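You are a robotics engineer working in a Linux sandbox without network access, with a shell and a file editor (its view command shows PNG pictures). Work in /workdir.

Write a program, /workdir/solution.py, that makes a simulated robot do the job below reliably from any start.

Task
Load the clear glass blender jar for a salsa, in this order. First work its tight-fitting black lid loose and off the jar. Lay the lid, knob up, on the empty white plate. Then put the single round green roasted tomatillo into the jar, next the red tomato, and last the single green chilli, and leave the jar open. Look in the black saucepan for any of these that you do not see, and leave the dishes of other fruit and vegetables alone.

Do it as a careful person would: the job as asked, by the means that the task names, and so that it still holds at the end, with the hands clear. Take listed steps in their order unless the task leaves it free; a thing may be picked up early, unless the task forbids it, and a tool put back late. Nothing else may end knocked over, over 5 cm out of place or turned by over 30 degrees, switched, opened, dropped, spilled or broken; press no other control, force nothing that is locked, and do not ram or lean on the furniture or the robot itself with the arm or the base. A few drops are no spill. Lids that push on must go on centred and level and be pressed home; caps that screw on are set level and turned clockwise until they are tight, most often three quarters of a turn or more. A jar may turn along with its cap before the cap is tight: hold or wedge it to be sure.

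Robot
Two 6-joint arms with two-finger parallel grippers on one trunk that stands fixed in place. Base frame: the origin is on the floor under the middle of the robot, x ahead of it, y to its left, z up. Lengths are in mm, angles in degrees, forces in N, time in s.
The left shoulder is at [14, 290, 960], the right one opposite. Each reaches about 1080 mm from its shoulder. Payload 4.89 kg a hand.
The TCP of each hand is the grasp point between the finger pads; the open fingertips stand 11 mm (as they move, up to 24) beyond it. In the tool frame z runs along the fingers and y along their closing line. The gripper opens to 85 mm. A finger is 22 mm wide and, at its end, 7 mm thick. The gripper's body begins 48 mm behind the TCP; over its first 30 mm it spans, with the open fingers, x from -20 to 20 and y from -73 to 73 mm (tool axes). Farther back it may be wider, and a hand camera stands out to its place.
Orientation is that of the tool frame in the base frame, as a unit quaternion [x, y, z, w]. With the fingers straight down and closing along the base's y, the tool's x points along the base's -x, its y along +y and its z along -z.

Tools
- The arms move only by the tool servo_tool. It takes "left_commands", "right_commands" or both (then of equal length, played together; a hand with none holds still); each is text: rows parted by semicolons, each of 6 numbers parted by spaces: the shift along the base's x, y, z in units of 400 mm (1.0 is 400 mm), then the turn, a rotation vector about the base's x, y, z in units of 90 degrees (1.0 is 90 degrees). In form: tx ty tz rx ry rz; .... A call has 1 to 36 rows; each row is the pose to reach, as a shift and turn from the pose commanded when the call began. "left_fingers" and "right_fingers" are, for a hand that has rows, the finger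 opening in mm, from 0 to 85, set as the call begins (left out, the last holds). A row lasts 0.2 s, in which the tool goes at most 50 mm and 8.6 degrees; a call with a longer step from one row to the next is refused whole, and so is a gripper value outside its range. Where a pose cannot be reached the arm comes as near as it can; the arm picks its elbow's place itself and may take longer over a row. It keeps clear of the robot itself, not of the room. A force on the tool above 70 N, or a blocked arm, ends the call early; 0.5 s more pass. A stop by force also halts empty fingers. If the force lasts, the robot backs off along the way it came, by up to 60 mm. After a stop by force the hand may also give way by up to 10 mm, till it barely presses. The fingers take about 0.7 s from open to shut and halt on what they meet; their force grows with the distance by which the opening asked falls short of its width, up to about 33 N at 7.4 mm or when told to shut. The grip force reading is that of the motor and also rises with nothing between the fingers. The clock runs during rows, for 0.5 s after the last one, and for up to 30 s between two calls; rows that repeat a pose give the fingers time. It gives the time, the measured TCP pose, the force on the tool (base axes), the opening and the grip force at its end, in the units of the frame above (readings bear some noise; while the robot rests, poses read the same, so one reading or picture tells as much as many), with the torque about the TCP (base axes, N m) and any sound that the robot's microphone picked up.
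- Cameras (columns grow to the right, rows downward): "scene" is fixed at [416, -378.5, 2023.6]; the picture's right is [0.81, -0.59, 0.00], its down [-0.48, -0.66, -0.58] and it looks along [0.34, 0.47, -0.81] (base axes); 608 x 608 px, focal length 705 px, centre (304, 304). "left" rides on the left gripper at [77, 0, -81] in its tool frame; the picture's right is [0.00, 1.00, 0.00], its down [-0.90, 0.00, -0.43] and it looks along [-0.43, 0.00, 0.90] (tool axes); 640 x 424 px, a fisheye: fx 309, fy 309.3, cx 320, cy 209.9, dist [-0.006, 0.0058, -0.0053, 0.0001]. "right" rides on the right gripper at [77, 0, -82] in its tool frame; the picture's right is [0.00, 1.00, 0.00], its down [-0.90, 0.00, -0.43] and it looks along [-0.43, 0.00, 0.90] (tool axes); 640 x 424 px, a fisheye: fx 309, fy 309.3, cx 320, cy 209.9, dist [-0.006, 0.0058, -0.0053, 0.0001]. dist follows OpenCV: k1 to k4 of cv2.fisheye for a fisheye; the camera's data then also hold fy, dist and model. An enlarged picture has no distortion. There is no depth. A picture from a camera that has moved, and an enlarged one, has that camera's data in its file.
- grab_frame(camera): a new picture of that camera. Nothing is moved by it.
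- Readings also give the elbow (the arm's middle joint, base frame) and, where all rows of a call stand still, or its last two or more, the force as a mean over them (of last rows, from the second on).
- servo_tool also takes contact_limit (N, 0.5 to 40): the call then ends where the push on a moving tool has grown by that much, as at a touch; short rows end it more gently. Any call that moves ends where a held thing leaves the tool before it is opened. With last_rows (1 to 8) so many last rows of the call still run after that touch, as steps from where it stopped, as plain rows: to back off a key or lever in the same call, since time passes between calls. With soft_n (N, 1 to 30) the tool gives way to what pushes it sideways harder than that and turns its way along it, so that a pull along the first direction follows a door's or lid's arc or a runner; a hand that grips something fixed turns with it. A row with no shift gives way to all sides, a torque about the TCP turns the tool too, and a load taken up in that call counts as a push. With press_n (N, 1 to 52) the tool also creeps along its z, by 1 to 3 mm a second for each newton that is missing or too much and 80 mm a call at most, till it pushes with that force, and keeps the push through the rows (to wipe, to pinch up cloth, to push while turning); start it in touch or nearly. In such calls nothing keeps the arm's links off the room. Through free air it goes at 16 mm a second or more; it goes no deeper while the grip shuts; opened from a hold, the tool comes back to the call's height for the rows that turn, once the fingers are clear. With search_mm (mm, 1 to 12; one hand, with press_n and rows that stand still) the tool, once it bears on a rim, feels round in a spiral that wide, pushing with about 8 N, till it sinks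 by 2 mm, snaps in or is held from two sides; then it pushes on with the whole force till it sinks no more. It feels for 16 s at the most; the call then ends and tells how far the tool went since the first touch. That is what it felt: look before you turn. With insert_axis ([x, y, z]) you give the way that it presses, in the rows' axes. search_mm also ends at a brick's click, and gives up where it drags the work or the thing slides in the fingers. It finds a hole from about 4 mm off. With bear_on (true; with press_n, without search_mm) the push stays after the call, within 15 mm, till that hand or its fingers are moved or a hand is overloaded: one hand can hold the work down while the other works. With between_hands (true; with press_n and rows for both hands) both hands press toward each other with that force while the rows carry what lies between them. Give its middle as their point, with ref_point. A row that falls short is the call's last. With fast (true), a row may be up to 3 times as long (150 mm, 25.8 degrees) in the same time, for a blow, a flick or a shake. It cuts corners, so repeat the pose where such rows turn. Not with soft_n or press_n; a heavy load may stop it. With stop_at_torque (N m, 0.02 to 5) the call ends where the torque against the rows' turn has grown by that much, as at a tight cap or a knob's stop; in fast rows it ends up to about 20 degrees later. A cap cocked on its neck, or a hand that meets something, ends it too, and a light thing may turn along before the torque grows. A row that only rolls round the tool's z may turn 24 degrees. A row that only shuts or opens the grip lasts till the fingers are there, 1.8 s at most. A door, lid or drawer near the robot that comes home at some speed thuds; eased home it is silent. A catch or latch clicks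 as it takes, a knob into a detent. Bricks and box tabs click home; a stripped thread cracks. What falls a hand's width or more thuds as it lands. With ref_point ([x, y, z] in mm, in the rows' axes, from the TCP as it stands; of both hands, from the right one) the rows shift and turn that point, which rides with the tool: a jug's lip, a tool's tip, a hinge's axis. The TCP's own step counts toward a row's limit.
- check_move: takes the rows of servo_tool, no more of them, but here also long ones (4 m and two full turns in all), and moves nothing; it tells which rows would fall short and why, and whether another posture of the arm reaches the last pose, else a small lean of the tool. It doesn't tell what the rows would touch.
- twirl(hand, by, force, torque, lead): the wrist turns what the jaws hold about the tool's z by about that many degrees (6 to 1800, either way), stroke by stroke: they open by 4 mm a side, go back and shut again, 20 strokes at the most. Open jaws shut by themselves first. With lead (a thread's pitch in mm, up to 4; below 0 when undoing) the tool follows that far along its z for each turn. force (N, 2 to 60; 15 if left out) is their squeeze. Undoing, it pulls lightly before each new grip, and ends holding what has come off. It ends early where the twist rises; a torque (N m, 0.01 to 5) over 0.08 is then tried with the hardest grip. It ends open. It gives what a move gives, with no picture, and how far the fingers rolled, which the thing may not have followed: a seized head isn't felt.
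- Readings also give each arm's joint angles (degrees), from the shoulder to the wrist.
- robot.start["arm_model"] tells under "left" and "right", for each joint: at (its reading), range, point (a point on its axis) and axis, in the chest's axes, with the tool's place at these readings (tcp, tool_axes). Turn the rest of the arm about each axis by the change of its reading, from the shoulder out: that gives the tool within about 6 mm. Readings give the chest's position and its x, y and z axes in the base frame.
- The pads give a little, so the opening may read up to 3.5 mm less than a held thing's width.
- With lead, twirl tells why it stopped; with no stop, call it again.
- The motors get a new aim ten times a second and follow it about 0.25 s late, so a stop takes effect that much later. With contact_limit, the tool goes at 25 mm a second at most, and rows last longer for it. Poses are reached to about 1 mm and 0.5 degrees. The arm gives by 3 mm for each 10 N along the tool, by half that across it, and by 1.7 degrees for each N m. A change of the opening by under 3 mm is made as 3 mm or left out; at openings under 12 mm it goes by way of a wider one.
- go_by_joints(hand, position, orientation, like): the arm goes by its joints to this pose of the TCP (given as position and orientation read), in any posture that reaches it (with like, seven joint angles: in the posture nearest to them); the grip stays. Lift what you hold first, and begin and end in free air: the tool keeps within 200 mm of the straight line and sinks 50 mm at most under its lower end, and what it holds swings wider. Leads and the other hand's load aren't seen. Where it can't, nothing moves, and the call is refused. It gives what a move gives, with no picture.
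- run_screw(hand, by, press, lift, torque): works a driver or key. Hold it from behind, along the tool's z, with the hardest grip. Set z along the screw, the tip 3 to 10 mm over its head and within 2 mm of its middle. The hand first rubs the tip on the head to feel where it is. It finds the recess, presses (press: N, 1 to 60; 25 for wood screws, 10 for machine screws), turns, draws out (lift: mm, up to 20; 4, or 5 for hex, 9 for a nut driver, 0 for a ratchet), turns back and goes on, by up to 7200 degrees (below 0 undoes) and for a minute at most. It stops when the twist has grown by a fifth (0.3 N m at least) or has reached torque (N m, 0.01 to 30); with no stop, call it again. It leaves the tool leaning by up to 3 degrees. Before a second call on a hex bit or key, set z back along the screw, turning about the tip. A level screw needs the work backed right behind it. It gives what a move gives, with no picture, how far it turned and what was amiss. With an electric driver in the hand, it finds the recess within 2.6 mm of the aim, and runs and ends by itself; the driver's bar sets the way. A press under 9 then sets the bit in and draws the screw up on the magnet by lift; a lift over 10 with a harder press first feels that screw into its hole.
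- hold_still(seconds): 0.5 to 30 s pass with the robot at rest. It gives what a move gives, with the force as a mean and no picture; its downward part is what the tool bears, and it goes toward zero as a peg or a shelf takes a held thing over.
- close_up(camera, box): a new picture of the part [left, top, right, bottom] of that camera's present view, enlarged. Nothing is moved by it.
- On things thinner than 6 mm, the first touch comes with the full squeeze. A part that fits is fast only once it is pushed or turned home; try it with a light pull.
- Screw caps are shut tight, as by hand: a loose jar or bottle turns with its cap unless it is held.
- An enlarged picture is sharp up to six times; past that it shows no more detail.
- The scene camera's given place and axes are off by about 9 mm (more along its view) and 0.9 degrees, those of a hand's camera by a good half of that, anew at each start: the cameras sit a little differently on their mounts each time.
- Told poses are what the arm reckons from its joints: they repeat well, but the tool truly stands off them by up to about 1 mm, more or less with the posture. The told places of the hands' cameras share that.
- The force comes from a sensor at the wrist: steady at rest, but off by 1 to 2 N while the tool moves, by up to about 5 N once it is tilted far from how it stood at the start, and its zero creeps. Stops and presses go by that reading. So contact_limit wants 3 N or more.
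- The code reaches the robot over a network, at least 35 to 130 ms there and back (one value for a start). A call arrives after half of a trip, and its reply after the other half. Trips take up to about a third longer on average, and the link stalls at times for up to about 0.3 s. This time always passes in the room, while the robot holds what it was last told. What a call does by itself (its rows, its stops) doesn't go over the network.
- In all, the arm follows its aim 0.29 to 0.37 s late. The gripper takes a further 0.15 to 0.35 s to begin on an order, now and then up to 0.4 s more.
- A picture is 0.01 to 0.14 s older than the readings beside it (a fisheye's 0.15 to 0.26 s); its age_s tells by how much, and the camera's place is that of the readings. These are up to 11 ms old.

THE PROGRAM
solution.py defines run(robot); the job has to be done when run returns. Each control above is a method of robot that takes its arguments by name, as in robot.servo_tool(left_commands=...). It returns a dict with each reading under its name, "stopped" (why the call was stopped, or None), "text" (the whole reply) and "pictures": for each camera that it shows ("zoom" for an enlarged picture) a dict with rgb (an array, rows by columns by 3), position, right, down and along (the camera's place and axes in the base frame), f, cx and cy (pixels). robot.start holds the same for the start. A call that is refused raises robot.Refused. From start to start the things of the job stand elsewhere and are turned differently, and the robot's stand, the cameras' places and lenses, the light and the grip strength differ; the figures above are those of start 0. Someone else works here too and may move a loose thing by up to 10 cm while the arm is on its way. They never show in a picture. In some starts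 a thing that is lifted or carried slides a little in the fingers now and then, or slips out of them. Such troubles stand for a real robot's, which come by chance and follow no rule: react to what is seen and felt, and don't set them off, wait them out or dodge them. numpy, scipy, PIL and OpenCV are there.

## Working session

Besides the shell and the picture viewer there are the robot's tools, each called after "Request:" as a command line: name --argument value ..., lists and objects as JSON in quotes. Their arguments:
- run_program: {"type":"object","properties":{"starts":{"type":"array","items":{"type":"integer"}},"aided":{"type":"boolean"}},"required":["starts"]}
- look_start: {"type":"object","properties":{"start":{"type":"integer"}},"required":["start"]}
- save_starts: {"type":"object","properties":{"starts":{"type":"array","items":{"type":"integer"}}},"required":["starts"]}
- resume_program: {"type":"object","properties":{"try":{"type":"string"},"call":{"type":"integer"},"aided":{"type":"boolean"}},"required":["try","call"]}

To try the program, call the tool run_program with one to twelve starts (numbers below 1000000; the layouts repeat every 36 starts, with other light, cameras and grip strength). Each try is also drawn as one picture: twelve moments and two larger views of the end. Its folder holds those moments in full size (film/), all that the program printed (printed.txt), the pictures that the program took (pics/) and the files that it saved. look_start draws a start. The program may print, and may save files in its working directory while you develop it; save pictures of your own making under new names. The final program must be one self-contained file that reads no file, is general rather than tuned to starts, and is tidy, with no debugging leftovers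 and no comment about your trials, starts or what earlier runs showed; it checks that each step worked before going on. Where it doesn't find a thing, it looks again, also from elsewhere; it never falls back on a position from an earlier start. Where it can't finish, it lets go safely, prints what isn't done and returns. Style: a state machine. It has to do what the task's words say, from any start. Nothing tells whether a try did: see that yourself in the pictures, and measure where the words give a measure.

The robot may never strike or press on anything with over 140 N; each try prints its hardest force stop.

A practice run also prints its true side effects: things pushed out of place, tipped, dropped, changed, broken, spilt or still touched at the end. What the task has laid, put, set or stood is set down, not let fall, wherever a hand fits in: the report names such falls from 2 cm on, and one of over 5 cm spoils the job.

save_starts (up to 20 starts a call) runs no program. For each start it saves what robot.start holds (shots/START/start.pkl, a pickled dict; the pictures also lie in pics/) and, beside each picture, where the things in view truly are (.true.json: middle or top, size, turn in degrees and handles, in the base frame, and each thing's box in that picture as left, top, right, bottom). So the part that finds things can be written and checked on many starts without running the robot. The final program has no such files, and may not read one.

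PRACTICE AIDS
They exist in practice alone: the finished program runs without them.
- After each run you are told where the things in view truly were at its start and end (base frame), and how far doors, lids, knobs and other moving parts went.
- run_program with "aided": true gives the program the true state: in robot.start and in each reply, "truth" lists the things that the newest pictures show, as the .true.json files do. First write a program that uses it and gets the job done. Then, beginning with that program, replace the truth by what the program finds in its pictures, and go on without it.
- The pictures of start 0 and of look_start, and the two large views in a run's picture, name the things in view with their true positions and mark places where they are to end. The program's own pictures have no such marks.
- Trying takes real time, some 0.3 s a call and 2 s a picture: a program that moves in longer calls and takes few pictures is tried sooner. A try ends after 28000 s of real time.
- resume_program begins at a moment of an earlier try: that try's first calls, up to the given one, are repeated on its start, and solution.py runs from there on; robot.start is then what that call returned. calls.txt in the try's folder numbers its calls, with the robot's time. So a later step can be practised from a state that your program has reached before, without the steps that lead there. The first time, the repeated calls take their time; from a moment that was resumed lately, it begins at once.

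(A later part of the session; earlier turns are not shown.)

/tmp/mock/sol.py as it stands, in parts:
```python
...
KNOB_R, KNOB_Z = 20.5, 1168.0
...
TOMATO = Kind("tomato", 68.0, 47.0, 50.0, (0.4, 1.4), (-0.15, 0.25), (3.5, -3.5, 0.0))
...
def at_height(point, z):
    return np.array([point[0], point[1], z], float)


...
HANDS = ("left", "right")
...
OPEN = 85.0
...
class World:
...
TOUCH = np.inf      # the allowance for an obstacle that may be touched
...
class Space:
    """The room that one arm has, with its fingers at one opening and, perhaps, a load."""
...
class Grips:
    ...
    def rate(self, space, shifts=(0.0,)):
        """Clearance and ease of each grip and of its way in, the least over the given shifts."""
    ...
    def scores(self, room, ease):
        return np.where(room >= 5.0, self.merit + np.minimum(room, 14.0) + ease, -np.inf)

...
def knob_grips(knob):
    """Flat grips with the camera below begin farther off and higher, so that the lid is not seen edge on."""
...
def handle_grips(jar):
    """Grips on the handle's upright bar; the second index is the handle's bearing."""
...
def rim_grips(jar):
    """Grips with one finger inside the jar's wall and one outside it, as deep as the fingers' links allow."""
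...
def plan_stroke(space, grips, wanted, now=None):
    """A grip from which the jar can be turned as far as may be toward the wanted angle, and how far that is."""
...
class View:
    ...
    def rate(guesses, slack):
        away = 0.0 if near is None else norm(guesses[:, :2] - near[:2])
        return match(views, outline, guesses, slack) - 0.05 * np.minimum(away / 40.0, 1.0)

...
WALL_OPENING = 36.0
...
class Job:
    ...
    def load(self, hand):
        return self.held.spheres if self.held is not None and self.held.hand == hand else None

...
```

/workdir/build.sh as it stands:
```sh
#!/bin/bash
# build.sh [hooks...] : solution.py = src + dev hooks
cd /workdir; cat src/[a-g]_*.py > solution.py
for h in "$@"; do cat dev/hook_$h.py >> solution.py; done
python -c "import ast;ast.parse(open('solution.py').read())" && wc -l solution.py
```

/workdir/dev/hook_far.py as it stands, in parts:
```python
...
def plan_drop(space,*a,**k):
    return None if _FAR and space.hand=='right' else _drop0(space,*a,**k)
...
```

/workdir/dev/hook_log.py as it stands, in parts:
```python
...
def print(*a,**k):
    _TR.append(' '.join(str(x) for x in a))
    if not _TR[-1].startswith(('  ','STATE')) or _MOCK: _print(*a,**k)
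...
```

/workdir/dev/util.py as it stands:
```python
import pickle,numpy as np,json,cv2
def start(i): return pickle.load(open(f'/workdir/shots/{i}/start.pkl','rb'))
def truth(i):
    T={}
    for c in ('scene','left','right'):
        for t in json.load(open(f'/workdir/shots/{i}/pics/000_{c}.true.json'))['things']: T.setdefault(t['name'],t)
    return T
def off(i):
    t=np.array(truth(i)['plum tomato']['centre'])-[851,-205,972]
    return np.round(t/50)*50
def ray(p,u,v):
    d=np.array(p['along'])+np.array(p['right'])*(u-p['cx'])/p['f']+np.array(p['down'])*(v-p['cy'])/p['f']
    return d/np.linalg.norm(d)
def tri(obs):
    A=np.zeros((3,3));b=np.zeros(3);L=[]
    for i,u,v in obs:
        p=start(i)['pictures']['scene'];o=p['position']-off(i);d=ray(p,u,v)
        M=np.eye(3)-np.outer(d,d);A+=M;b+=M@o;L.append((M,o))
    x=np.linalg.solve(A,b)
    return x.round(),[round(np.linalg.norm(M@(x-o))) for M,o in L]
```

```bash
cd /workdir && ls dev && cat dev/mock.py
```

```text
audit.py
bott.pkl
bott.py
cl.py
data.py
dbg.py
dist.py
e1.py
e10.py
e2.py
e3.py
e4.py
e5.py
e6.py
e7.py
e8.py
e9.py
ed.py
ends.py
feas.py
feas2.py
feas3.py
feas4.py
geo.py
grips.py
hard.sh
hook_cal.py
hook_collect.py
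hook_far.py
hook_fault.py
hook_log.py
hook_truth.py
k1.py
k2.py
k3.py
lay.py
lib0.py
maps.pkl
mc.sh
mock.py
mockall.sh
mont.py
picmock.py
replay.py
replay.sh
see.py
sq.py
t1.py
t2.py
t3.py
t4.py
tab.py
tile.py
util.py
v1.py
v10.py
v11.py
v12.py
v13.py
v14.py
v15.py
v16.py
v17.py
v18.py
v2.py
v3.py
v4.py
v5.py
v6.py
v7.py
v8.py
v9.py
vis.py
w1.py
w10.py
w2.py
w3.py
w4.py
w5.py
w6.py
w7.py
w8.py
w9.py
x_A.py
x_B.py
x_head.py
x_series.py
y1.py
import sys,copy,io,contextlib,os,time; sys.path.insert(0,'/workdir/dev')
import util, numpy as np, glob
src=''.join(open(f).read() for f in sorted(glob.glob('/workdir/src/[a-g]_*.py')))+open('/workdir/dev/hook_log.py').read()+open('/workdir/dev/hook_truth.py').read()
src+='''
_MOCK=True
'''
os.makedirs('/tmp/mock',exist_ok=True); open('/tmp/mock/sol.py','w').write(src)
MODE=os.environ.get('MODE')
class Mock:
    class Refused(Exception): pass
    def __init__(s,i,M,seed=0):
        s.M=M; s.start=util.start(i); s.T=copy.deepcopy(util.truth(i)); s.start['truth']=copy.deepcopy(list(s.T.values()))
        s.r={k:v for k,v in s.start.items() if k not in('pictures','truth')}; s.att={}; s.lidon=True; s.clock=0
        s.rng=np.random.default_rng(seed); s.done=False; s.note=''; s.T0=copy.deepcopy(s.T); s.victim=s.rng.choice(['roasted tomatillo','plum tomato','jalapeno chilli'])
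    def pose(s,h): return np.array(s.r[h+'_position']),s.M['Rotation'].from_quat(s.r[h+'_orientation']).as_matrix()
    def reply(s):
        s.r['clock']=s.clock; return {**copy.deepcopy(s.r),'truth':copy.deepcopy(list(s.T.values()))}
    def grab_frame(s,camera): return {'pictures':{camera:s.pose(camera)},'truth':copy.deepcopy(list(s.T.values()))}
    def free(s,c,r,skip):
        M=s.M; w=M['_R'].job.world; o=M['_off'](); ax=M['_jar']()[0]
        ok=c[0]>648+o[0]+r*0.7 and c[1]>-35+o[1]+r*0.7 and c[0]<1230+o[0]-r
        for m,rr in [(s.T['enamel plate']['centre'],106),(s.T['jalapeno chilli']['centre'],30 if skip!='chilli' else -99),(ax,52 if skip!='jar' else -99)]+[(p[0],p[1]) for p in w.clutter]:
            ok&=np.linalg.norm(np.subtract(m[:2],c[:2]))>r+rr
        return ok
    def trouble(s,h,P1):
        M=s.M; rng=s.rng
        if MODE=='jar' and not s.done and not s.lidon and 'blender jar' not in s.att.values() and M['_R'].state=='lay_lid':
            s.done=True; ax=M['_jar']()[0]
            for _ in range(200):
                d=rng.uniform(50,100)*M['heading'](rng.uniform(0,360))
                if s.free(ax+d,60,'jar'): break
            else: return
            t=s.T['blender jar']; t['centre']=list(t['centre']+d); t['handles']=[list(t['handles'][0]+d)]; s.note='jar %s>%s'%(ax[:2].astype(int),(ax+d)[:2].astype(int))
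        if MODE in('jar2','jar4') and not s.done and M['_R'].state=='deliver' and (MODE=='jar4' or s.att.get(h)==s.victim):
            s.done=True; ax=M['_jar']()[0]
            for _ in range(200):
                d=rng.uniform(70,100)*M['heading'](rng.uniform(-30,100) if rng.random()<0.7 else rng.uniform(0,360))
                if MODE=='jar4': d=np.array([80.,30,0])
                if s.free(ax+d,60,'jar'): break
            else: return
            t=s.T['blender jar']; t['centre']=list(t['centre']+d); t['handles']=[list(t['handles'][0]+d)]; s.note='%s jar %s>%s'%(s.att.get(h),ax[:2].astype(int),(ax+d)[:2].astype(int))
        n=s.att.get(h)
        if MODE=='slip' and not s.done and n==s.victim and M['_R'].state=='deliver':
            s.done=True; t=s.T[n]; a=np.array(s.T0[n]['centre']); b=M['_jar']()[0]; w=M['_R'].job.world
            for _ in range(200):
                c=a+rng.uniform(0,0.8)*(b-a)+rng.normal(0,45,3); r=np.linalg.norm((c-w.pan)[:2])
                if (s.free(c,22,'chilli' if 'chilli' in n else '') or c[1]<w.corner[1]-45 and c[0]>w.corner[0]+60 and not 72<r<135) and (n=='plum tomato' or np.linalg.norm((c-s.T['plum tomato']['centre'])[:2])>50): break
            c[2]=w.ground(c)+{'j':11,'p':25,'r':17}[n[0]]; t['centre']=list(c); t['yaw']=rng.uniform(-180,180); s.att.pop(h); s.r[h+'_grip_force']=0
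            s.note='%s %s jar %s pan %s'%(n.split()[1],c.astype(int),b[:2].astype(int),w.pan[:2].astype(int))
    def check_move(s,**kw): return {}
    def hold_still(s,seconds): return s.reply()
    def servo_tool(s,**kw):
        M=s.M; Rot=M['Rotation']; h='left' if 'left_commands' in kw else 'right'
        rows=np.array([[float(v) for v in r.split()] for r in kw[h+'_commands'].split(';')]); assert len(rows)<=36
        p,R=s.pose(h); P=np.vstack([p,p+rows[:,:3]*400]); Q=np.concatenate([[R],Rot.from_rotvec(rows[:,3:]*90,degrees=True).as_matrix()@R])
        assert np.linalg.norm(np.diff(P,axis=0),axis=1).max()<=50, np.linalg.norm(np.diff(P,axis=0),axis=1)
        assert M['turn_between'](Q[1:],Q[:-1]).max()<=8.6, M['turn_between'](Q[1:],Q[:-1])
        q=M['joints_for'](h,P,Q); assert np.isfinite(q).all() and (np.abs(q[:,5])<175).all(), q
        s.clock+=0.2*len(rows)+0.8+(np.linalg.norm(P[-1]-p)/25 if 'contact_limit' in kw else 0)
        f=kw.get(h+'_fingers')
        if f is not None:
            w=None; name=None
            J=s.T['blender jar']; ax=np.array(J['handles'][0])-106.7*M['heading'](J['yaw'])
            for n,wd,c in (('blender lid',39.5,s.T['blender lid']['handles'][0]),('blender jar',16,J['handles'][0]),('roasted tomatillo',36,None),('plum tomato',46.5,None),('jalapeno chilli',26,None)):
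                c=s.T[n]['centre'] if c is None else c
                if np.linalg.norm(p-c)<25: w,name=wd,n
            if w is None and abs(np.linalg.norm((p-ax)[:2])-70)<7 and 1110<p[2]<1146: w,name=6,'blender jar'
            if w is not None and f<w: s.r[h+'_opening']=w; s.r[h+'_grip_force']=min(25,3*(w-f)); s.att[h]=name
            else:
                s.r[h+'_opening']=f; s.r[h+'_grip_force']=0; n=s.att.pop(h,None)
                if n and 'blender' not in n and s.T[n]['centre'][2]>1050: s.T[n]['centre'][2]=940
        P1,Q1=P[-1].copy(),Q[-1]
        if kw.get('contact_limit',99)<5 and h in s.att and P1[2]<990: P1[2]+=6
        D=Q1@R.T; names=[s.att[h]] if h in s.att else []
        if names==['blender lid'] and s.lidon:
            if len(s.att)==2 and P1[2]>p[2]+10: s.lidon=False
            else: names.append('blender jar')
        for n in names:
            t=s.T[n]; t['centre']=list(P1+D@(np.array(t['centre'])-p)); t['yaw']=M['bearing'](D@M['heading'](t['yaw']))
            if 'handles' in t: t['handles']=[list(P1+D@(np.array(t['handles'][0])-p))]
        s.trouble(h,P1)
        s.r[h+'_position']=[round(float(v),1) for v in P1]; s.r[h+'_orientation']=list(Rot.from_matrix(Q1).as_quat())
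        q=M['joints_for'](h,P1,Q1); s.r[h+'_joint angles']=[q[0],q[1],0,*q[2:]]
        return s.reply()
import pickle
MAPS=pickle.load(open('/workdir/dev/maps.pkl','rb'))
os.chdir('/tmp/mock')
for i in ([int(a) for a in sys.argv[1:]] or range(36)):
    M={'__name__':'__main__'}; exec(compile(src,'/tmp/mock/sol.py','exec'),M); m=Mock(i%36,M,i); b=io.StringIO()
    if MAPS:
        c=[v for k,v in MAPS.items() if int(k.split('start')[1])==i] or [v for k,v in MAPS.items() if int(k.split('start')[1])%36==i%36]
        if c: M['find_clutter']=lambda views,world,c=c[i//36%len(c)]: c
    if os.environ.get('NOISE'):
        rng=np.random.default_rng(i); f0=M['find_item']; co=M['find_corner']; dc=np.r_[rng.normal(0,4,2),0]; dm=np.r_[rng.normal(0,4,2),0]; cl=M['find_clutter']
        def fi(kind,*a,f0=f0,M=M,rng=rng):
            it=f0(kind,*a)
            if it is not None: it.middle=it.middle+np.r_[rng.normal(0,2.5,2),0]-(7*M['heading'](it.yaw) if kind.name=='chilli' else 0); it.yaw+=rng.normal(0,5)
            return it
        M['find_item']=fi; M['find_corner']=lambda v,co=co,dc=dc: co(v)+dc
        M['find_clutter']=lambda v,w,cl=cl,dm=dm,dr=rng.uniform(-2,8): [(p+dm,r+dr,t) for p,r,t in cl(v,w)]
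    if os.environ.get('HIDE'):
        def fh(kind,views,world,near=None,f1=M['find_item'],M=M,rng=np.random.default_rng(i+5),st={}):
            n=len(M['_R'].job.free_hands())*2
            if near is None and len(views)==n: st[kind]=rng.integers(0,4) if rng.random()<0.5 else 0
            if near is None and len(views)<n+st.get(kind,0) and M['_R'].job.troubles.total()>0: return None
            return f1(kind,views,world,near)
        M['find_item']=fh
    with contextlib.redirect_stdout(b): M['run'](m)
    o=b.getvalue(); open(f'/tmp/mock/{i}.txt','w').write(o)
    L=o.splitlines()
    if MODE:
        bad=[l for l in L if l.startswith(('Could','Not done','While','Trace')) and 'left the fingers' not in l or 'Error' in l]
        print(i,m.note,'slides',o.count('STATE slide_jar'),'|',*sorted(set(bad)),L[-1][4:],flush=True); continue
    print(i,' '.join(l.split()[1] for l in L if l.startswith('STATE'))[:260]); print('    ',*[l for l in L if not l.startswith(('STATE','  #'))][-6:],sep=' / ',flush=True)
```

```bash
cd /workdir && cat src/b_arm.py src/f_drive.py; cat dev/picmock.py | head -60; cat dev/hook_truth.py; cat dev/util.py
```

```text
# ---------------------------------------------------------------- the arms

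HANDS = ("left", "right")
SIDE = {"left": 1.0, "right": -1.0}
OTHER = {"left": "right", "right": "left"}
UPPER_ARM, FOREARM, WRIST_SIDE, WRIST_RISE, WRIST_TO_TCP = 425.0, 392.0, 134.0, 100.0, 242.0
JOINT_LOW = np.array([-160.0, -88.0, 17.0, -58.0, 14.0, -172.0])
JOINT_HIGH = np.array([160.0, 105.0, 155.0, 265.0, 166.0, 172.0])
OPEN = 85.0
FOREARM_SPHERES, HAND_SPHERES = slice(5, 16), slice(28, None)  # parts of what body_spheres gives
CAMERA_PLACE = np.array([77.0, 0.0, -81.4])
CAMERA_AXES = np.array([[0.0, 1.0, 0.0], [-0.9032, 0.0, -0.4292], [-0.4292, 0.0, 0.9032]])  # right, down, along


def arm_base(hand):
    return np.array([60.0, 420.0 * SIDE[hand], 960.0])


def joints_for(hand, position, frame):
    """The six joint angles that give these tool poses; NaN where the arm is too short."""
    side, x, z = SIDE[hand], frame[..., 0], frame[..., 2]
    wrist = position - WRIST_TO_TCP * z - arm_base(hand)
    with np.errstate(invalid="ignore"):
        swing = bearing(wrist) + side * np.degrees(np.arcsin(WRIST_SIDE / norm(wrist[..., :2])))
        out, across = heading(swing), heading(swing + 90.0)
        rise = unit(np.cross(z, across))
        far, high = dot(wrist - WRIST_RISE * rise, out), (wrist - WRIST_RISE * rise)[..., 2]
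        bend = np.arccos((far ** 2 + high ** 2 - UPPER_ARM ** 2 - FOREARM ** 2) / (2 * UPPER_ARM * FOREARM))
    lean = np.arctan2(far, high) - np.arctan2(FOREARM * np.sin(bend), UPPER_ARM + FOREARM * np.cos(bend))
    nod = lean + bend + np.arctan2(rise[..., 2], dot(rise, out))
    tilt = np.arccos(np.clip(-side * dot(z, across), -1.0, 1.0))
    roll = side * np.arctan2(dot(np.cross(rise, x), z), -dot(rise, x))
    return np.degrees(np.stack([-side * np.radians(swing), lean, bend, nod, tilt, roll], -1))


def within_range(joints):
    return ((joints >= JOINT_LOW) & (joints <= JOINT_HIGH)).all(-1)


def arm_shape(hand, joints):
    """Tool position, tool frame and the arm's links (start, end, radius, sphere count) at these joint angles."""
    side, base = SIDE[hand], arm_base(hand)
    out, across = heading(-side * joints[..., 0]), heading(90.0 - side * joints[..., 0])
    lean, bend, nod, tilt, roll = (np.radians(joints[..., i:i + 1]) for i in range(1, 6))
    elbow = base + UPPER_ARM * (np.sin(lean) * out + np.cos(lean) * UP)
    joint = elbow + FOREARM * (np.sin(lean + bend) * out + np.cos(lean + bend) * UP)
    rise = np.cos(nod - lean - bend) * out + np.sin(nod - lean - bend) * UP
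    inward = -side * across
    wrist = joint + WRIST_SIDE * inward + WRIST_RISE * rise
    z = np.cos(tilt) * inward + np.sin(tilt) * np.cross(across, rise)
    x = -np.cos(roll) * rise + side * np.sin(roll) * np.cross(z, rise)
    links = ((base + WRIST_SIDE * inward, elbow + WRIST_SIDE * inward, 62.0, 5),
             (elbow, joint, 44.0, 9),
             (joint - 15.0 * inward, joint + WRIST_SIDE * inward, 43.0, 5),
             (wrist - 112.0 * rise, wrist + 12.0 * rise, 43.0, 4),
             (wrist - 22.0 * z, wrist + 112.0 * z, 42.0, 5))
    return wrist + WRIST_TO_TCP * z, np.stack([x, np.cross(z, x), z], -1), links


def fingertip(opening):
    """How far the fingertips stand beyond the TCP."""
    return np.sqrt(57.5 ** 2 - (opening / 2 - 5.5) ** 2) - 33.0


def pad_corners(opening):
    return np.stack(grid([-11, 11], [-opening / 2 - 7, opening / 2 + 7], [fingertip(opening)]), -1)


def hand_spheres(opening):
    """Spheres (x, y, z, radius) in the tool frame that cover the gripper and its camera."""
    half, tip = opening / 2, fingertip(opening)
    knuckle = np.array([half + 23.0, tip - 51.0])
    crank = np.array([61.0 + 0.05 * opening, -93.0 + 0.2 * (OPEN - opening)])
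    pivot = np.array([13.0, -80.0])
    finger = [(7.5, half + 3.5, tip - back, 3.8) for back in (3.5, 14.0, 25.0)]
    finger += [(5.0, half + 9.0, tip - 35.0, 9.0), (6.0, *knuckle, 8.5), (6.0, *crank, 9.0),
               (6.0, *(knuckle + crank) / 2, 8.5), (12.0, half + 5.0, tip - 47.0, 8.5),
               (12.0, *(pivot + (half + 5.0, tip - 47.0)) / 2, 8.5)]
    spheres = [(sx * x, sy * y, z, r) for x, y, z, r in finger for sx in (-1, 1) for sy in (-1, 1)]
    spheres += [(0, y, -85, 26) for y in (-20, 20)] + [(0, 0, -112, 39), (54, 0, -116, 15)]
    spheres += [(x, y, z, 12) for x, z in ((78, -95), (90, -99), (86, -110)) for y in (-7, 7)]
    return np.array(spheres, float)


def body_spheres(hand, joints, opening, load=None):
    """Middles and radii of the spheres that cover an arm, its hand and the load (spheres in the tool frame)."""
    position, frame, links = arm_shape(hand, joints)
    tool = hand_spheres(opening) if load is None else np.vstack([hand_spheres(opening), load])
    middles = [a[..., None, :] + np.linspace(0, 1, n)[:, None] * (b - a)[..., None, :] for a, b, _, n in links]
    middles.append(position[..., None, :] + tool[:, :3] @ np.swapaxes(frame, -1, -2))
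    return np.concatenate(middles, -2), np.concatenate([np.full(n, r) for _, _, r, n in links] + [tool[:, 3]])


# ---------------------------------------------------------------- moving the robot

class Trouble(Exception):
    """A step did not work."""


class Driver:
    """The robot's controls, in absolute poses, and its newest readings."""
    MAX_ROWS = 36

    def __init__(self, robot):
        self.robot = robot
        self.readings = dict(robot.start)
        self.asked = {hand: OPEN for hand in HANDS}

    def pose(self, hand):
        frame = Rotation.from_quat(self.readings[hand + "_orientation"]).as_matrix()
        return np.array(self.readings[hand + "_position"], float), frame

    def joints(self, hand):
        return np.array(self.readings[hand + "_joint angles"], float)[[0, 1, 3, 4, 5, 6]]

    def opening(self, hand):
        return self.readings[hand + "_opening"]

    def grip_force(self, hand):
        return self.readings[hand + "_grip_force"]

    def picture(self, hand):
        return self.robot.grab_frame(camera=hand)["pictures"][hand]

    def weigh(self, hand):
        """The downward force on the hand at rest."""
        self.readings.update(self.robot.hold_still(seconds=0.5))
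        return -self.readings.get(hand + "_mean force", self.readings[hand + "_wrist_force"])[2]

    def servo(self, hand, rows, fingers=None, **options):
        """One call of servo_tool, unless the arm could not follow it. Tells whether it was stopped."""
        commands = {hand + "_commands": ";".join(" ".join(f"{v:.5f}" for v in row) for row in rows)}
        try:
            if np.any(rows) and hand + " hand would fall short" in self.robot.check_move(**commands):
                raise Trouble(f"the {hand} arm cannot make the move")
            if fingers is not None:
                options[hand + "_fingers"] = self.asked[hand] = float(np.clip(fingers, 0.0, OPEN))
            self.readings.update(self.robot.servo_tool(**commands, **options))
        except self.robot.Refused as refusal:
            raise Trouble(f"a move was refused: {refusal}") from refusal
        return bool(self.readings["stopped"])

    def fingers(self, hand, opening):
        for _ in range(2):
            if not self.servo(hand, np.zeros((1, 6)), opening):
                break

    def follow(self, hand, positions, frames, step=42.0, turn=7.0, fingers=None, **options):
        """Go along closely spaced poses, at most `step` and `turn` a row. Tells whether the end was reached."""
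        joints = np.nan_to_num(joints_for(hand, positions, frames))
        rows = np.max([norm(np.diff(positions, axis=0)) / step, turn_between(frames[1:], frames[:-1]) / turn,
                       np.abs(wrap(np.diff(joints, axis=0))).max(-1).clip(0.0, 4.0) / 9.0], 0)
        progress = np.r_[0.0, np.cumsum(rows)]
        marks = np.r_[np.arange(progress[-1] - 0.45, 0.0, -1.0)[::-1], progress[-1], progress[-1]]
        picks = list(np.searchsorted(progress, marks).clip(0, len(progress) - 1))
        while picks:
            position, frame = self.pose(hand)
            turned = np.maximum.accumulate(turn_between(frames[picks], frame))
            count = int(np.clip((turned < 160.0).sum(), 1, self.MAX_ROWS - 2))
            part, picks = picks[:count], picks[count:]
            part += part[-1:] * (2 if picks else 0)
            turns = Rotation.from_matrix(frames[part] @ frame.T).as_rotvec(degrees=True)
            stopped = self.servo(hand, np.c_[(positions[part] - position) / 400.0, turns / 90.0], fingers, **options)
            fingers = None
            position, frame = self.pose(hand)
            if stopped or norm(position - positions[part[-1]]) > 7.0 or turn_between(frame, frames[part[-1]]) > 3.0:
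                return False
        return True

    def line(self, hand, position, frame=None, **options):
        start, start_frame = self.pose(hand)
        turn = Rotation.from_matrix((start_frame if frame is None else frame) @ start_frame.T).as_rotvec()
        share = np.linspace(0.0, 1.0, 200)[:, None]
        return self.follow(hand, start + share * (position - start),
                           Rotation.from_rotvec(share * turn).as_matrix() @ start_frame, **options)

    def arc(self, hand, axis, angle, **options):
        start, frame = self.pose(hand)
        turns = yawed(np.linspace(0.0, angle, 400))
        return self.follow(hand, axis + turns @ (start - axis), turns @ frame, **options)

    def travel(self, hand, way, **options):
        """Go through joint angles."""
        joints = np.vstack([np.linspace(a, b, 400) for a, b in zip(way, way[1:])])
        positions, frames, _ = arm_shape(hand, joints)
        return self.follow(hand, positions, frames, **options)


"""picmock.py rundir : the program with its real vision on a try's saved pictures, on the ideal mock arm"""
import sys,json,glob,os,cv2,numpy as np
run=os.path.abspath(sys.argv[1]); i=int(run.split('start')[1])%36
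t=open('/workdir/dev/mock.py').read().split('import pickle\nMAPS')[0]; exec(t)
src=''.join(open(f).read() for f in sorted(glob.glob('/workdir/src/[a-g]_*.py')))+open('/workdir/dev/hook_log.py').read()+'\n_MOCK=True\n'
os.chdir('/tmp/mock'); open('/tmp/mock/sol2.py','w').write(src)
M={'__name__':'__main__'}; exec(compile(src,'/tmp/mock/sol2.py','exec'),M)
pics=[f for f in sorted(glob.glob(run+'/pics/*.png')) if '/000_' not in f]
class Stop(BaseException): pass
class PM(Mock):
    def trouble(s,*a): pass
    def grab_frame(s,camera):
        f=pics.pop(0); assert camera in os.path.basename(f),(camera,f)
        d=json.load(open(f[:-4]+'.json')); d={k:np.array(v) if isinstance(v,list) else v for k,v in d.items()}; d['rgb']=cv2.imread(f)[...,::-1]
        p,R=s.pose(camera); print('  PIC',os.path.basename(f),'off %.1f'%np.linalg.norm(p+R@M['CAMERA_PLACE']-d['position']))
        return {'pictures':{camera:d}}
def stop(self): raise Stop
if len(sys.argv)>2: M['Job'].set_down_real=M['Job'].set_down; M['Job'].set_down=stop
try: M['run'](PM(i,M))
except Stop: exec(open(sys.argv[2]).read())


# ======================= DEV: truth instead of vision (mock only) =======================
def _c(n): return np.array(_R.truth[n]['centre'],float) if n in _R.truth else None
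def _jar():
    t=_R.truth['blender jar']; h=np.array(t['handles'][0],float); return at_height(h-106.7*heading(t['yaw']),COUNTER_Z),t['yaw']
_OFF=[]
def _off():
    if not _OFF: _OFF.append(np.round((_c('plum tomato')-[851,-205,972])/50)*50)
    return _OFF[0]
class View:
    def __init__(s,p,c): s.place=p[0]+p[1]@CAMERA_PLACE; s.axes=CAMERA_AXES@p[1].T
    def hide(s,*a): pass
def find_mount_error(views): return np.zeros(3)
def find_aim_error(views): return np.zeros(2)
def find_cast(views,c): return np.zeros(3)
def find_corner(views): return np.array([648,-35,900.])+_off()
def find_pan(views,world,near=None): return np.array([850.5,-241,947.])+_off()
def find_plate(views,world,near=None): return at_height(_c('enamel plate'),COUNTER_Z)
def find_knob(views,world,near=None): return np.array(_R.truth['blender lid']['handles'][0],float)
def find_jar(views,world,near=None): return _jar()[0]
def find_handle(views,world,near=None): return _jar()[1]
def find_item(kind,views,world,near=None):
    return Item(kind,_c(_N[kind]),_R.truth[_N[kind]]['yaw']) if _N[kind] in _R.truth and not is_in_jar(kind,0,0) else None
def is_in_jar(kind,views,world): return norm((_c(_N[kind])-_jar()[0])[:2])<60
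def find_clutter(views,world):
    p=_R.start['pictures']['scene']; im=p['rgb'].astype(float)+4
    r,g,b=im[...,0],im[...,1],im[...,2]
    m=((r>1.9*g)&(g>1.25*b)&(r>70)).astype(int)
    X,Y=np.meshgrid(np.arange(1060,1150,4.)+_off()[0],np.arange(-100,600,4.)); sc=0
    for z in np.linspace(920,1170,12):
        for dx,dy in ((0,0),(20,0),(-20,0),(0,20),(0,-20)):
            d=np.stack([X+dx,Y+dy,X*0+z],-1)-p['position']; zz=d@p['along']
            uv=np.stack([p['cx']+p['f']*(d@p['right'])/zz,p['cy']+p['f']*(d@p['down'])/zz],-1).round().astype(int)
            ok=(uv>=0).all(-1)&(uv<608).all(-1); uv=uv.clip(0,607)
            sc=sc+m[uv[...,1],uv[...,0]]*ok
    w=sc>=sc.max()-1; ob=np.array([X[w].mean(),Y[w].mean()])
    if sc.max()<5: ob=np.array([1100,400])+_off()[:2]
    return [(ob,45,1200),(ob+[65,-150],42,1200),(ob+[110,-200],40,1200),(ob+[60,130],35,1200),(ob+[20,230],50,1200)]
import pickle,numpy as np,json,cv2
def start(i): return pickle.load(open(f'/workdir/shots/{i}/start.pkl','rb'))
def truth(i):
    T={}
    for c in ('scene','left','right'):
        for t in json.load(open(f'/workdir/shots/{i}/pics/000_{c}.true.json'))['things']: T.setdefault(t['name'],t)
    return T
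def off(i):
    t=np.array(truth(i)['plum tomato']['centre'])-[851,-205,972]
    return np.round(t/50)*50
def ray(p,u,v):
    d=np.array(p['along'])+np.array(p['right'])*(u-p['cx'])/p['f']+np.array(p['down'])*(v-p['cy'])/p['f']
    return d/np.linalg.norm(d)
def tri(obs):
    A=np.zeros((3,3));b=np.zeros(3);L=[]
    for i,u,v in obs:
        p=start(i)['pictures']['scene'];o=p['position']-off(i);d=ray(p,u,v)
        M=np.eye(3)-np.outer(d,d);A+=M;b+=M@o;L.append((M,o))
    x=np.linalg.solve(A,b)
    return x.round(),[round(np.linalg.norm(M@(x-o))) for M,o in L]
```

```bash
cd /workdir && cat dev/hook_log.py; python - <<'E'
import sys; sys.path.insert(0,'dev')
import util, numpy as np
for i in range(36):
    T=util.truth(i); J=T['blender jar']; y=np.radians(J['yaw']); ax=np.array(J['handles'][0])-106.7*np.array([np.cos(y),np.sin(y),0])
    print(i, ax[:2].round(), round(J['yaw']), end=' | ')
    if i%4==3: print()
E
```

```text
# ======================= DEV: logging =======================
import pickle as _pk, time as _tm, traceback as _tb
_N={TOMATILLO:'roasted tomatillo',TOMATO:'plum tomato',CHILLI:'jalapeno chilli'}
_print=print; _TR=[]
def print(*a,**k):
    _TR.append(' '.join(str(x) for x in a))
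    if not _TR[-1].startswith(('  ','STATE')) or _MOCK: _print(*a,**k)
_MOCK=False
class _Rob:
    def __init__(s,r):
        s.r=r; s.start=r.start; s.Refused=r.Refused; s.n=0; s.truth={}; s.log=[]; s.clock=0; s.job=None; s.note(r.start,'start',{})
    def note(s,r,name,kw):
        s.clock=r.get('clock',s.clock); ch=[]
        for t in r.get('truth') or []:
            o=s.truth.get(t['name'])
            if o and 'yaw' in t and 'tilt' in t and t['name']!='lid' and 'centre' in t:
                d=np.linalg.norm(np.subtract(o['centre'],t['centre']))
                if d>2.5 or abs(wrap(o['yaw']-t['yaw']))>3 or abs(o['tilt']-t['tilt'])>1.5: ch.append('%s %s y%d t%d'%(t['name'].split()[-1],[int(v) for v in t['centre']],t['yaw'],t['tilt']))
            s.truth[t['name']]=t
        e={'n':s.n,'name':name,'kw':{k:v for k,v in kw.items() if 'commands' not in k},'truth':dict(s.truth),'r':{k:v for k,v in r.items() if k not in('pictures','text','truth')}}
        s.log.append(e)
        if name=='servo_tool':
            h='left' if 'left_commands' in kw else 'right'
            print('  #%d %.1f %s rows%d'%(s.n,s.clock,h[0],kw[h+'_commands'].count(';')+1),e['kw'] or '',r[h+'_position'],'F',r[h+'_wrist_force'],'op',r[h+'_opening'],r[h+'_grip_force'],(r['stopped'] or '')[8:75],r.get('heard') or '',*(['|']+ch if ch else []))
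        elif name=='check_move':
            if 'short' in r.get('text',''): print('SHORT #%d'%s.n,r['text'][:200])
            if ch: print('  #%d |'%s.n,*ch)
        else: print('  #%d %s'%(s.n,name),*kw.values(),*(['|']+ch if ch else []))
    def __getattr__(s,name):
        f=getattr(s.r,name)
        def g(**kw):
            s.n+=1; r=f(**kw); s.note(r,name,kw); return r
        return g
_R=None
def _wrapstate(name):
    f=getattr(Job,name)
    def g(self,*a,**k):
        print('STATE',name,'t=%.0f'%_R.clock); _R.state=name; return f(self,*a,**k)
    setattr(Job,name,g)
for _n in ('calibrate','peek','survey','slide_jar','turn_jar','pull_lid','take_lid','lay_lid','pick','deliver','set_down','turn_back','check','recover','give_up'): _wrapstate(_n)
_look0=Job.look
def _look(self,*cams):
    import copy,sys
    out=[]
    for c in cams:
        out+=_look0(self,c)
        _R.log[-1].update(why=sys._getframe(1).f_code.co_name,state=_R.state,errors={h:c.mount_error for h,c in self.cameras.items()},casts={h:c.cast for h,c in self.cameras.items()},aims={h:c.aim_error for h,c in self.cameras.items()},readings={k:v for k,v in self.driver.readings.items() if k not in('pictures','text','truth','arm_model')},
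            load={h:self.load(h) for h in HANDS},held=None if self.held is None else (self.held.hand,self.held.kind and self.held.kind.name,self.held.middle),loaded=[k.name for k in self.loaded],
            world={k:copy.deepcopy(getattr(self.world,k)) for k in ('jar','handle','knob','plate','pan','corner','clutter')},items={k.name:(i.middle,i.yaw) for k,i in self.world.items.items()})
    return out
Job.look=_look
_good=good; _SC=[]
def good(found,least):
    _SC.append(found[1]); return _good(found,least)
def _truth_of(name,a):
    T=_R.truth
    try:
        if name=='find_knob': return np.array(T['blender lid']['handles'][0])
        if name=='find_plate': return np.array(T['enamel plate']['centre'])
        if name=='find_jar': return np.array(T['blender jar']['handles'][0])-106.7*heading(T['blender jar']['yaw'])
        if name=='find_pan': return np.array(T['saucepan']['centre'])-85.2*heading(T['saucepan']['yaw'])
        if name=='find_handle': return T['blender jar']['yaw']
        if name=='find_item': return np.array(T[_N[a[0]]]['centre'])
    except KeyError: pass
def _wrapfind(name):
    f=globals()[name]
    def g(*a):
        _SC.clear(); r=f(*a); t=_truth_of(name,a); x=r.middle if isinstance(r,Item) else r; e=''
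        if x is not None and t is not None:
            e=wrap(x-t) if name=='find_handle' else norm((x-t)[:2]); e='err %.0f%s'%(e,' BIG' if abs(e)>13 else '')
        print('  SEE',name,a[0].name if isinstance(a[0],Kind) else '',x if x is None or name=='is_in_jar' else np.round(x,1),'yaw %.0f'%r.yaw if isinstance(r,Item) else '',*np.round(_SC,2),e); return r
    globals()[name]=g
for _n in ('find_mount_error','find_aim_error','find_corner','find_pan','find_plate','find_jar','find_knob','find_handle','find_item','is_in_jar'): _wrapfind(_n)
def run(robot):
    global _R
    _R=_Rob(robot); t=_tm.process_time()
    try:
        _R.job=Job(_R); _R.job.run()
    except Exception: _TR.append(_tb.format_exc()); _print(_tb.format_exc().splitlines()[-1][:150])
    finally:
        _pk.dump(_R.log,open('log.pkl','wb'))
        print('END clock %.0f calls %d cpu %.0f troubles %d'%(_R.clock,_R.n,_tm.process_time()-t,sum(_R.job.troubles.values())))
        open('trace.txt','w').write('\n'.join(_TR)+'\n')
0 [1022.   99.] -13 | 1 [708. 139.] -87 | 2 [727. 128.] -38 | 3 [915. 202.] -93 | 
4 [854. 298.] -13 | 5 [821.  91.] -159 | 6 [979. 182.] -12 | 7 [704.  45.] -137 | 
8 [833. 147.] -92 | 9 [878. 130.] -158 | 10 [777. 121.] 176 | 11 [848. 183.] -126 | 
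12 [908.  89.] -81 | 13 [863.  86.] 40 | 14 [744. 113.] -3 | 15 [776.  18.] 96 | 
16 [903.  14.] 25 | 17 [755. 172.] 50 | 18 [804.  38.] -178 | 19 [725.   3.] 72 | 
20 [828.  62.] -29 | 21 [774. 124.] -20 | 22 [760. 211.] -172 | 23 [826.  39.] -10 | 
24 [879.  37.] 47 | 25 [713.  31.] -70 | 26 [947. 125.] 55 | 27 [797.  97.] 103 | 
28 [866. -53.] 54 | 29 [797. -57.] 133 | 30 [783. 118.] -28 | 31 [906.  71.] 161 | 
32 [762. 133.] 25 | 33 [874.  58.] 142 | 34 [885.  71.] 7 | 35 [983. 104.] -106 | 
```

```bash
cd /workdir && cat > dev/reachmap.py <<'E'
import sys,glob,pickle,numpy as np
sys.path.insert(0,'/workdir/dev')
src=''.join(open(f).read() for f in sorted(glob.glob('/workdir/src/[a-g]_*.py')))
exec(src)
L=pickle.load(open('/workdir/runs/070_start360/log.pkl','rb'))
W=[e['world'] for e in L if 'world' in e and e['world']['clutter']][0]
print(W['corner'],[(p[0][:2].round(),round(p[1])) for p in W['clutter']])
def row(jar,clutter):
    w=World(jar=np.array([*jar,900.]),handle=-112.,knob=None,plate=W['plate'],pan=W['pan'],corner=W['corner'],clutter=clutter)
    out=[]
    for h in HANDS:
        r,a=plan_stroke(Space(w,h,WALL_OPENING),rim_grips(w.jar),97.)
        out.append('%3.0f'%a)
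    out.append('d'+''.join(h[0] if plan_drop(Space(w,h,OPEN),TOMATO,np.zeros(3)) else '-' for h in HANDS))
    w=replace(w,knob=at_height(w.jar,KNOB_Z))
    r,a=plan_stroke(Space(w,'left',OPEN,allow={'lid':10.}),knob_grips(w.knob),-97.); out.append('k%4.0f'%a)
    g=handle_grips(w.jar); s=g.scores(*g.rate(Space(w,'right',55.,allow={'handle':TOUCH}))).max(0); out.append('h%2d'%np.isfinite(s).sum())
    return ' '.join(out)
for cl in ([],W['clutter']):
    for x in (1000,1030,1060,1090,1120):
        print(x,' | '.join(row((x,y),cl) for y in (0,50,100,150,200)),flush=True)
E
time python dev/reachmap.py
```

```text
[693.72 -33.56 900.  ] [(array([1199.,  601.]), 60), (array([1254.,  561.]), 60), (array([1279.,  206.]), 60), (array([1289.,  611.]), 60), (array([1289.,  511.]), 55), (array([1164.,  371.]), 47), (array([1214.,  361.]), 40), (array([1254.,  356.]), 32), (array([1289.,  351.]), 30), (array([1144.,  576.]), 28)]
1000  50  50 dlr k -40 h25 |  65  35 dlr k -55 h24 |  75   0 dlr k -70 h21 |  85   0 dl- k -85 h18 |  97   0 dl- k -90 h16
1030  30  30 dlr k   0 h23 |  45   0 dlr k -25 h20 |  60   0 dl- k -50 h19 |  65   0 dl- k -65 h16 |  80   0 dl- k -70 h12
1060   0   0 d-- k   0 h20 |  15   0 dl- k   0 h18 |  40   0 dl- k   0 h16 |  50   0 dl- k -35 h13 |  55   0 dl- k -50 h 7
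1090   0   0 d-- k   0 h18 |   0   0 d-- k   0 h15 |   0   0 dl- k   0 h12 |  15   0 dl- k   0 h 6 |  35   0 dl- k   0 h 0
1120   0   0 d-- k   0 h14 |   0   0 d-- k   0 h10 |   0   0 d-- k   0 h 0 |   0   0 d-- k   0 h 0 |   0   0 d-- k   0 h 0
1000  50  50 dlr k -40 h25 |  65  35 dlr k -55 h24 |  75   0 dlr k -70 h21 |  85   0 dl- k -85 h18 |  97   0 dl- k -90 h16
1030  30  30 dlr k   0 h23 |  45   0 dlr k -25 h20 |  60   0 dl- k -50 h19 |  65   0 dl- k -65 h16 |  80   0 dl- k -70 h12
1060   0   0 d-- k   0 h20 |  15   0 dl- k   0 h18 |  40   0 dl- k   0 h16 |  50   0 dl- k -35 h13 |  55   0 dl- k -50 h 7
1090   0   0 d-- k   0 h18 |   0   0 d-- k   0 h15 |   0   0 dl- k   0 h12 |  15   0 dl- k   0 h 6 |  35   0 dl- k   0 h 0
1120   0   0 d-- k   0 h14 |   0   0 d-- k   0 h10 |   0   0 d-- k   0 h 0 |   0   0 d-- k   0 h 0 |   0   0 d-- k   0 h 0
real	0m11.666s
user	0m11.554s
sys	0m0.256s
```

```bash
cd /workdir && ./build.sh && md5sum solution.py && wc -l solution.py && awk 'length>120' solution.py | wc -l && grep -n -E "DEV|pickle|open\(|truth" solution.py; python -m pyflakes solution.py 2>/dev/null; cp solution.py final_071.py; rm -rf src_bak_070; cp -r src src_bak_070; diff final_063.py solution.py
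```

```text
1985 solution.py
0435894a9e288e6608ac467fc36b941e  solution.py
1985 solution.py
0
11a12
> from functools import partial
1402c1403,1406
<         """Find everything, from further places as long as something is missing."""
---
>         """Find everything, from further places as long as something is missing.
> 
>         With a load in hand, the hand that looked makes way, and what is still missing is left till the load is down.
>         """
1413c1417,1419
<         if self.released is not None and missing == [self.released.name]:
---
>         if self.held is not None:
>             self.rest(OTHER[self.held.hand])
>         elif self.released is not None and missing == [self.released.name]:
1965,1967c1971,1976
<         """Set down what is held, let go and draw both hands back."""
<         endings = [self.set_down if self.held.kind else self.lay_lid] if self.held is not None else []
<         for ending in endings + [self.let_go] + [lambda hand=hand: self.rest(hand) for hand in HANDS]:
---
>         """Draw the free hands back, then set down what is held and draw that hand back too."""
>         endings = [self.let_go] + [partial(self.rest, hand) for hand in self.free_hands()]
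>         if self.held is not None:
>             endings += [self.set_down if self.held.kind else self.lay_lid, self.let_go]
>             endings += [partial(self.rest, hand) for hand in HANDS]
>         for ending in endings:
```

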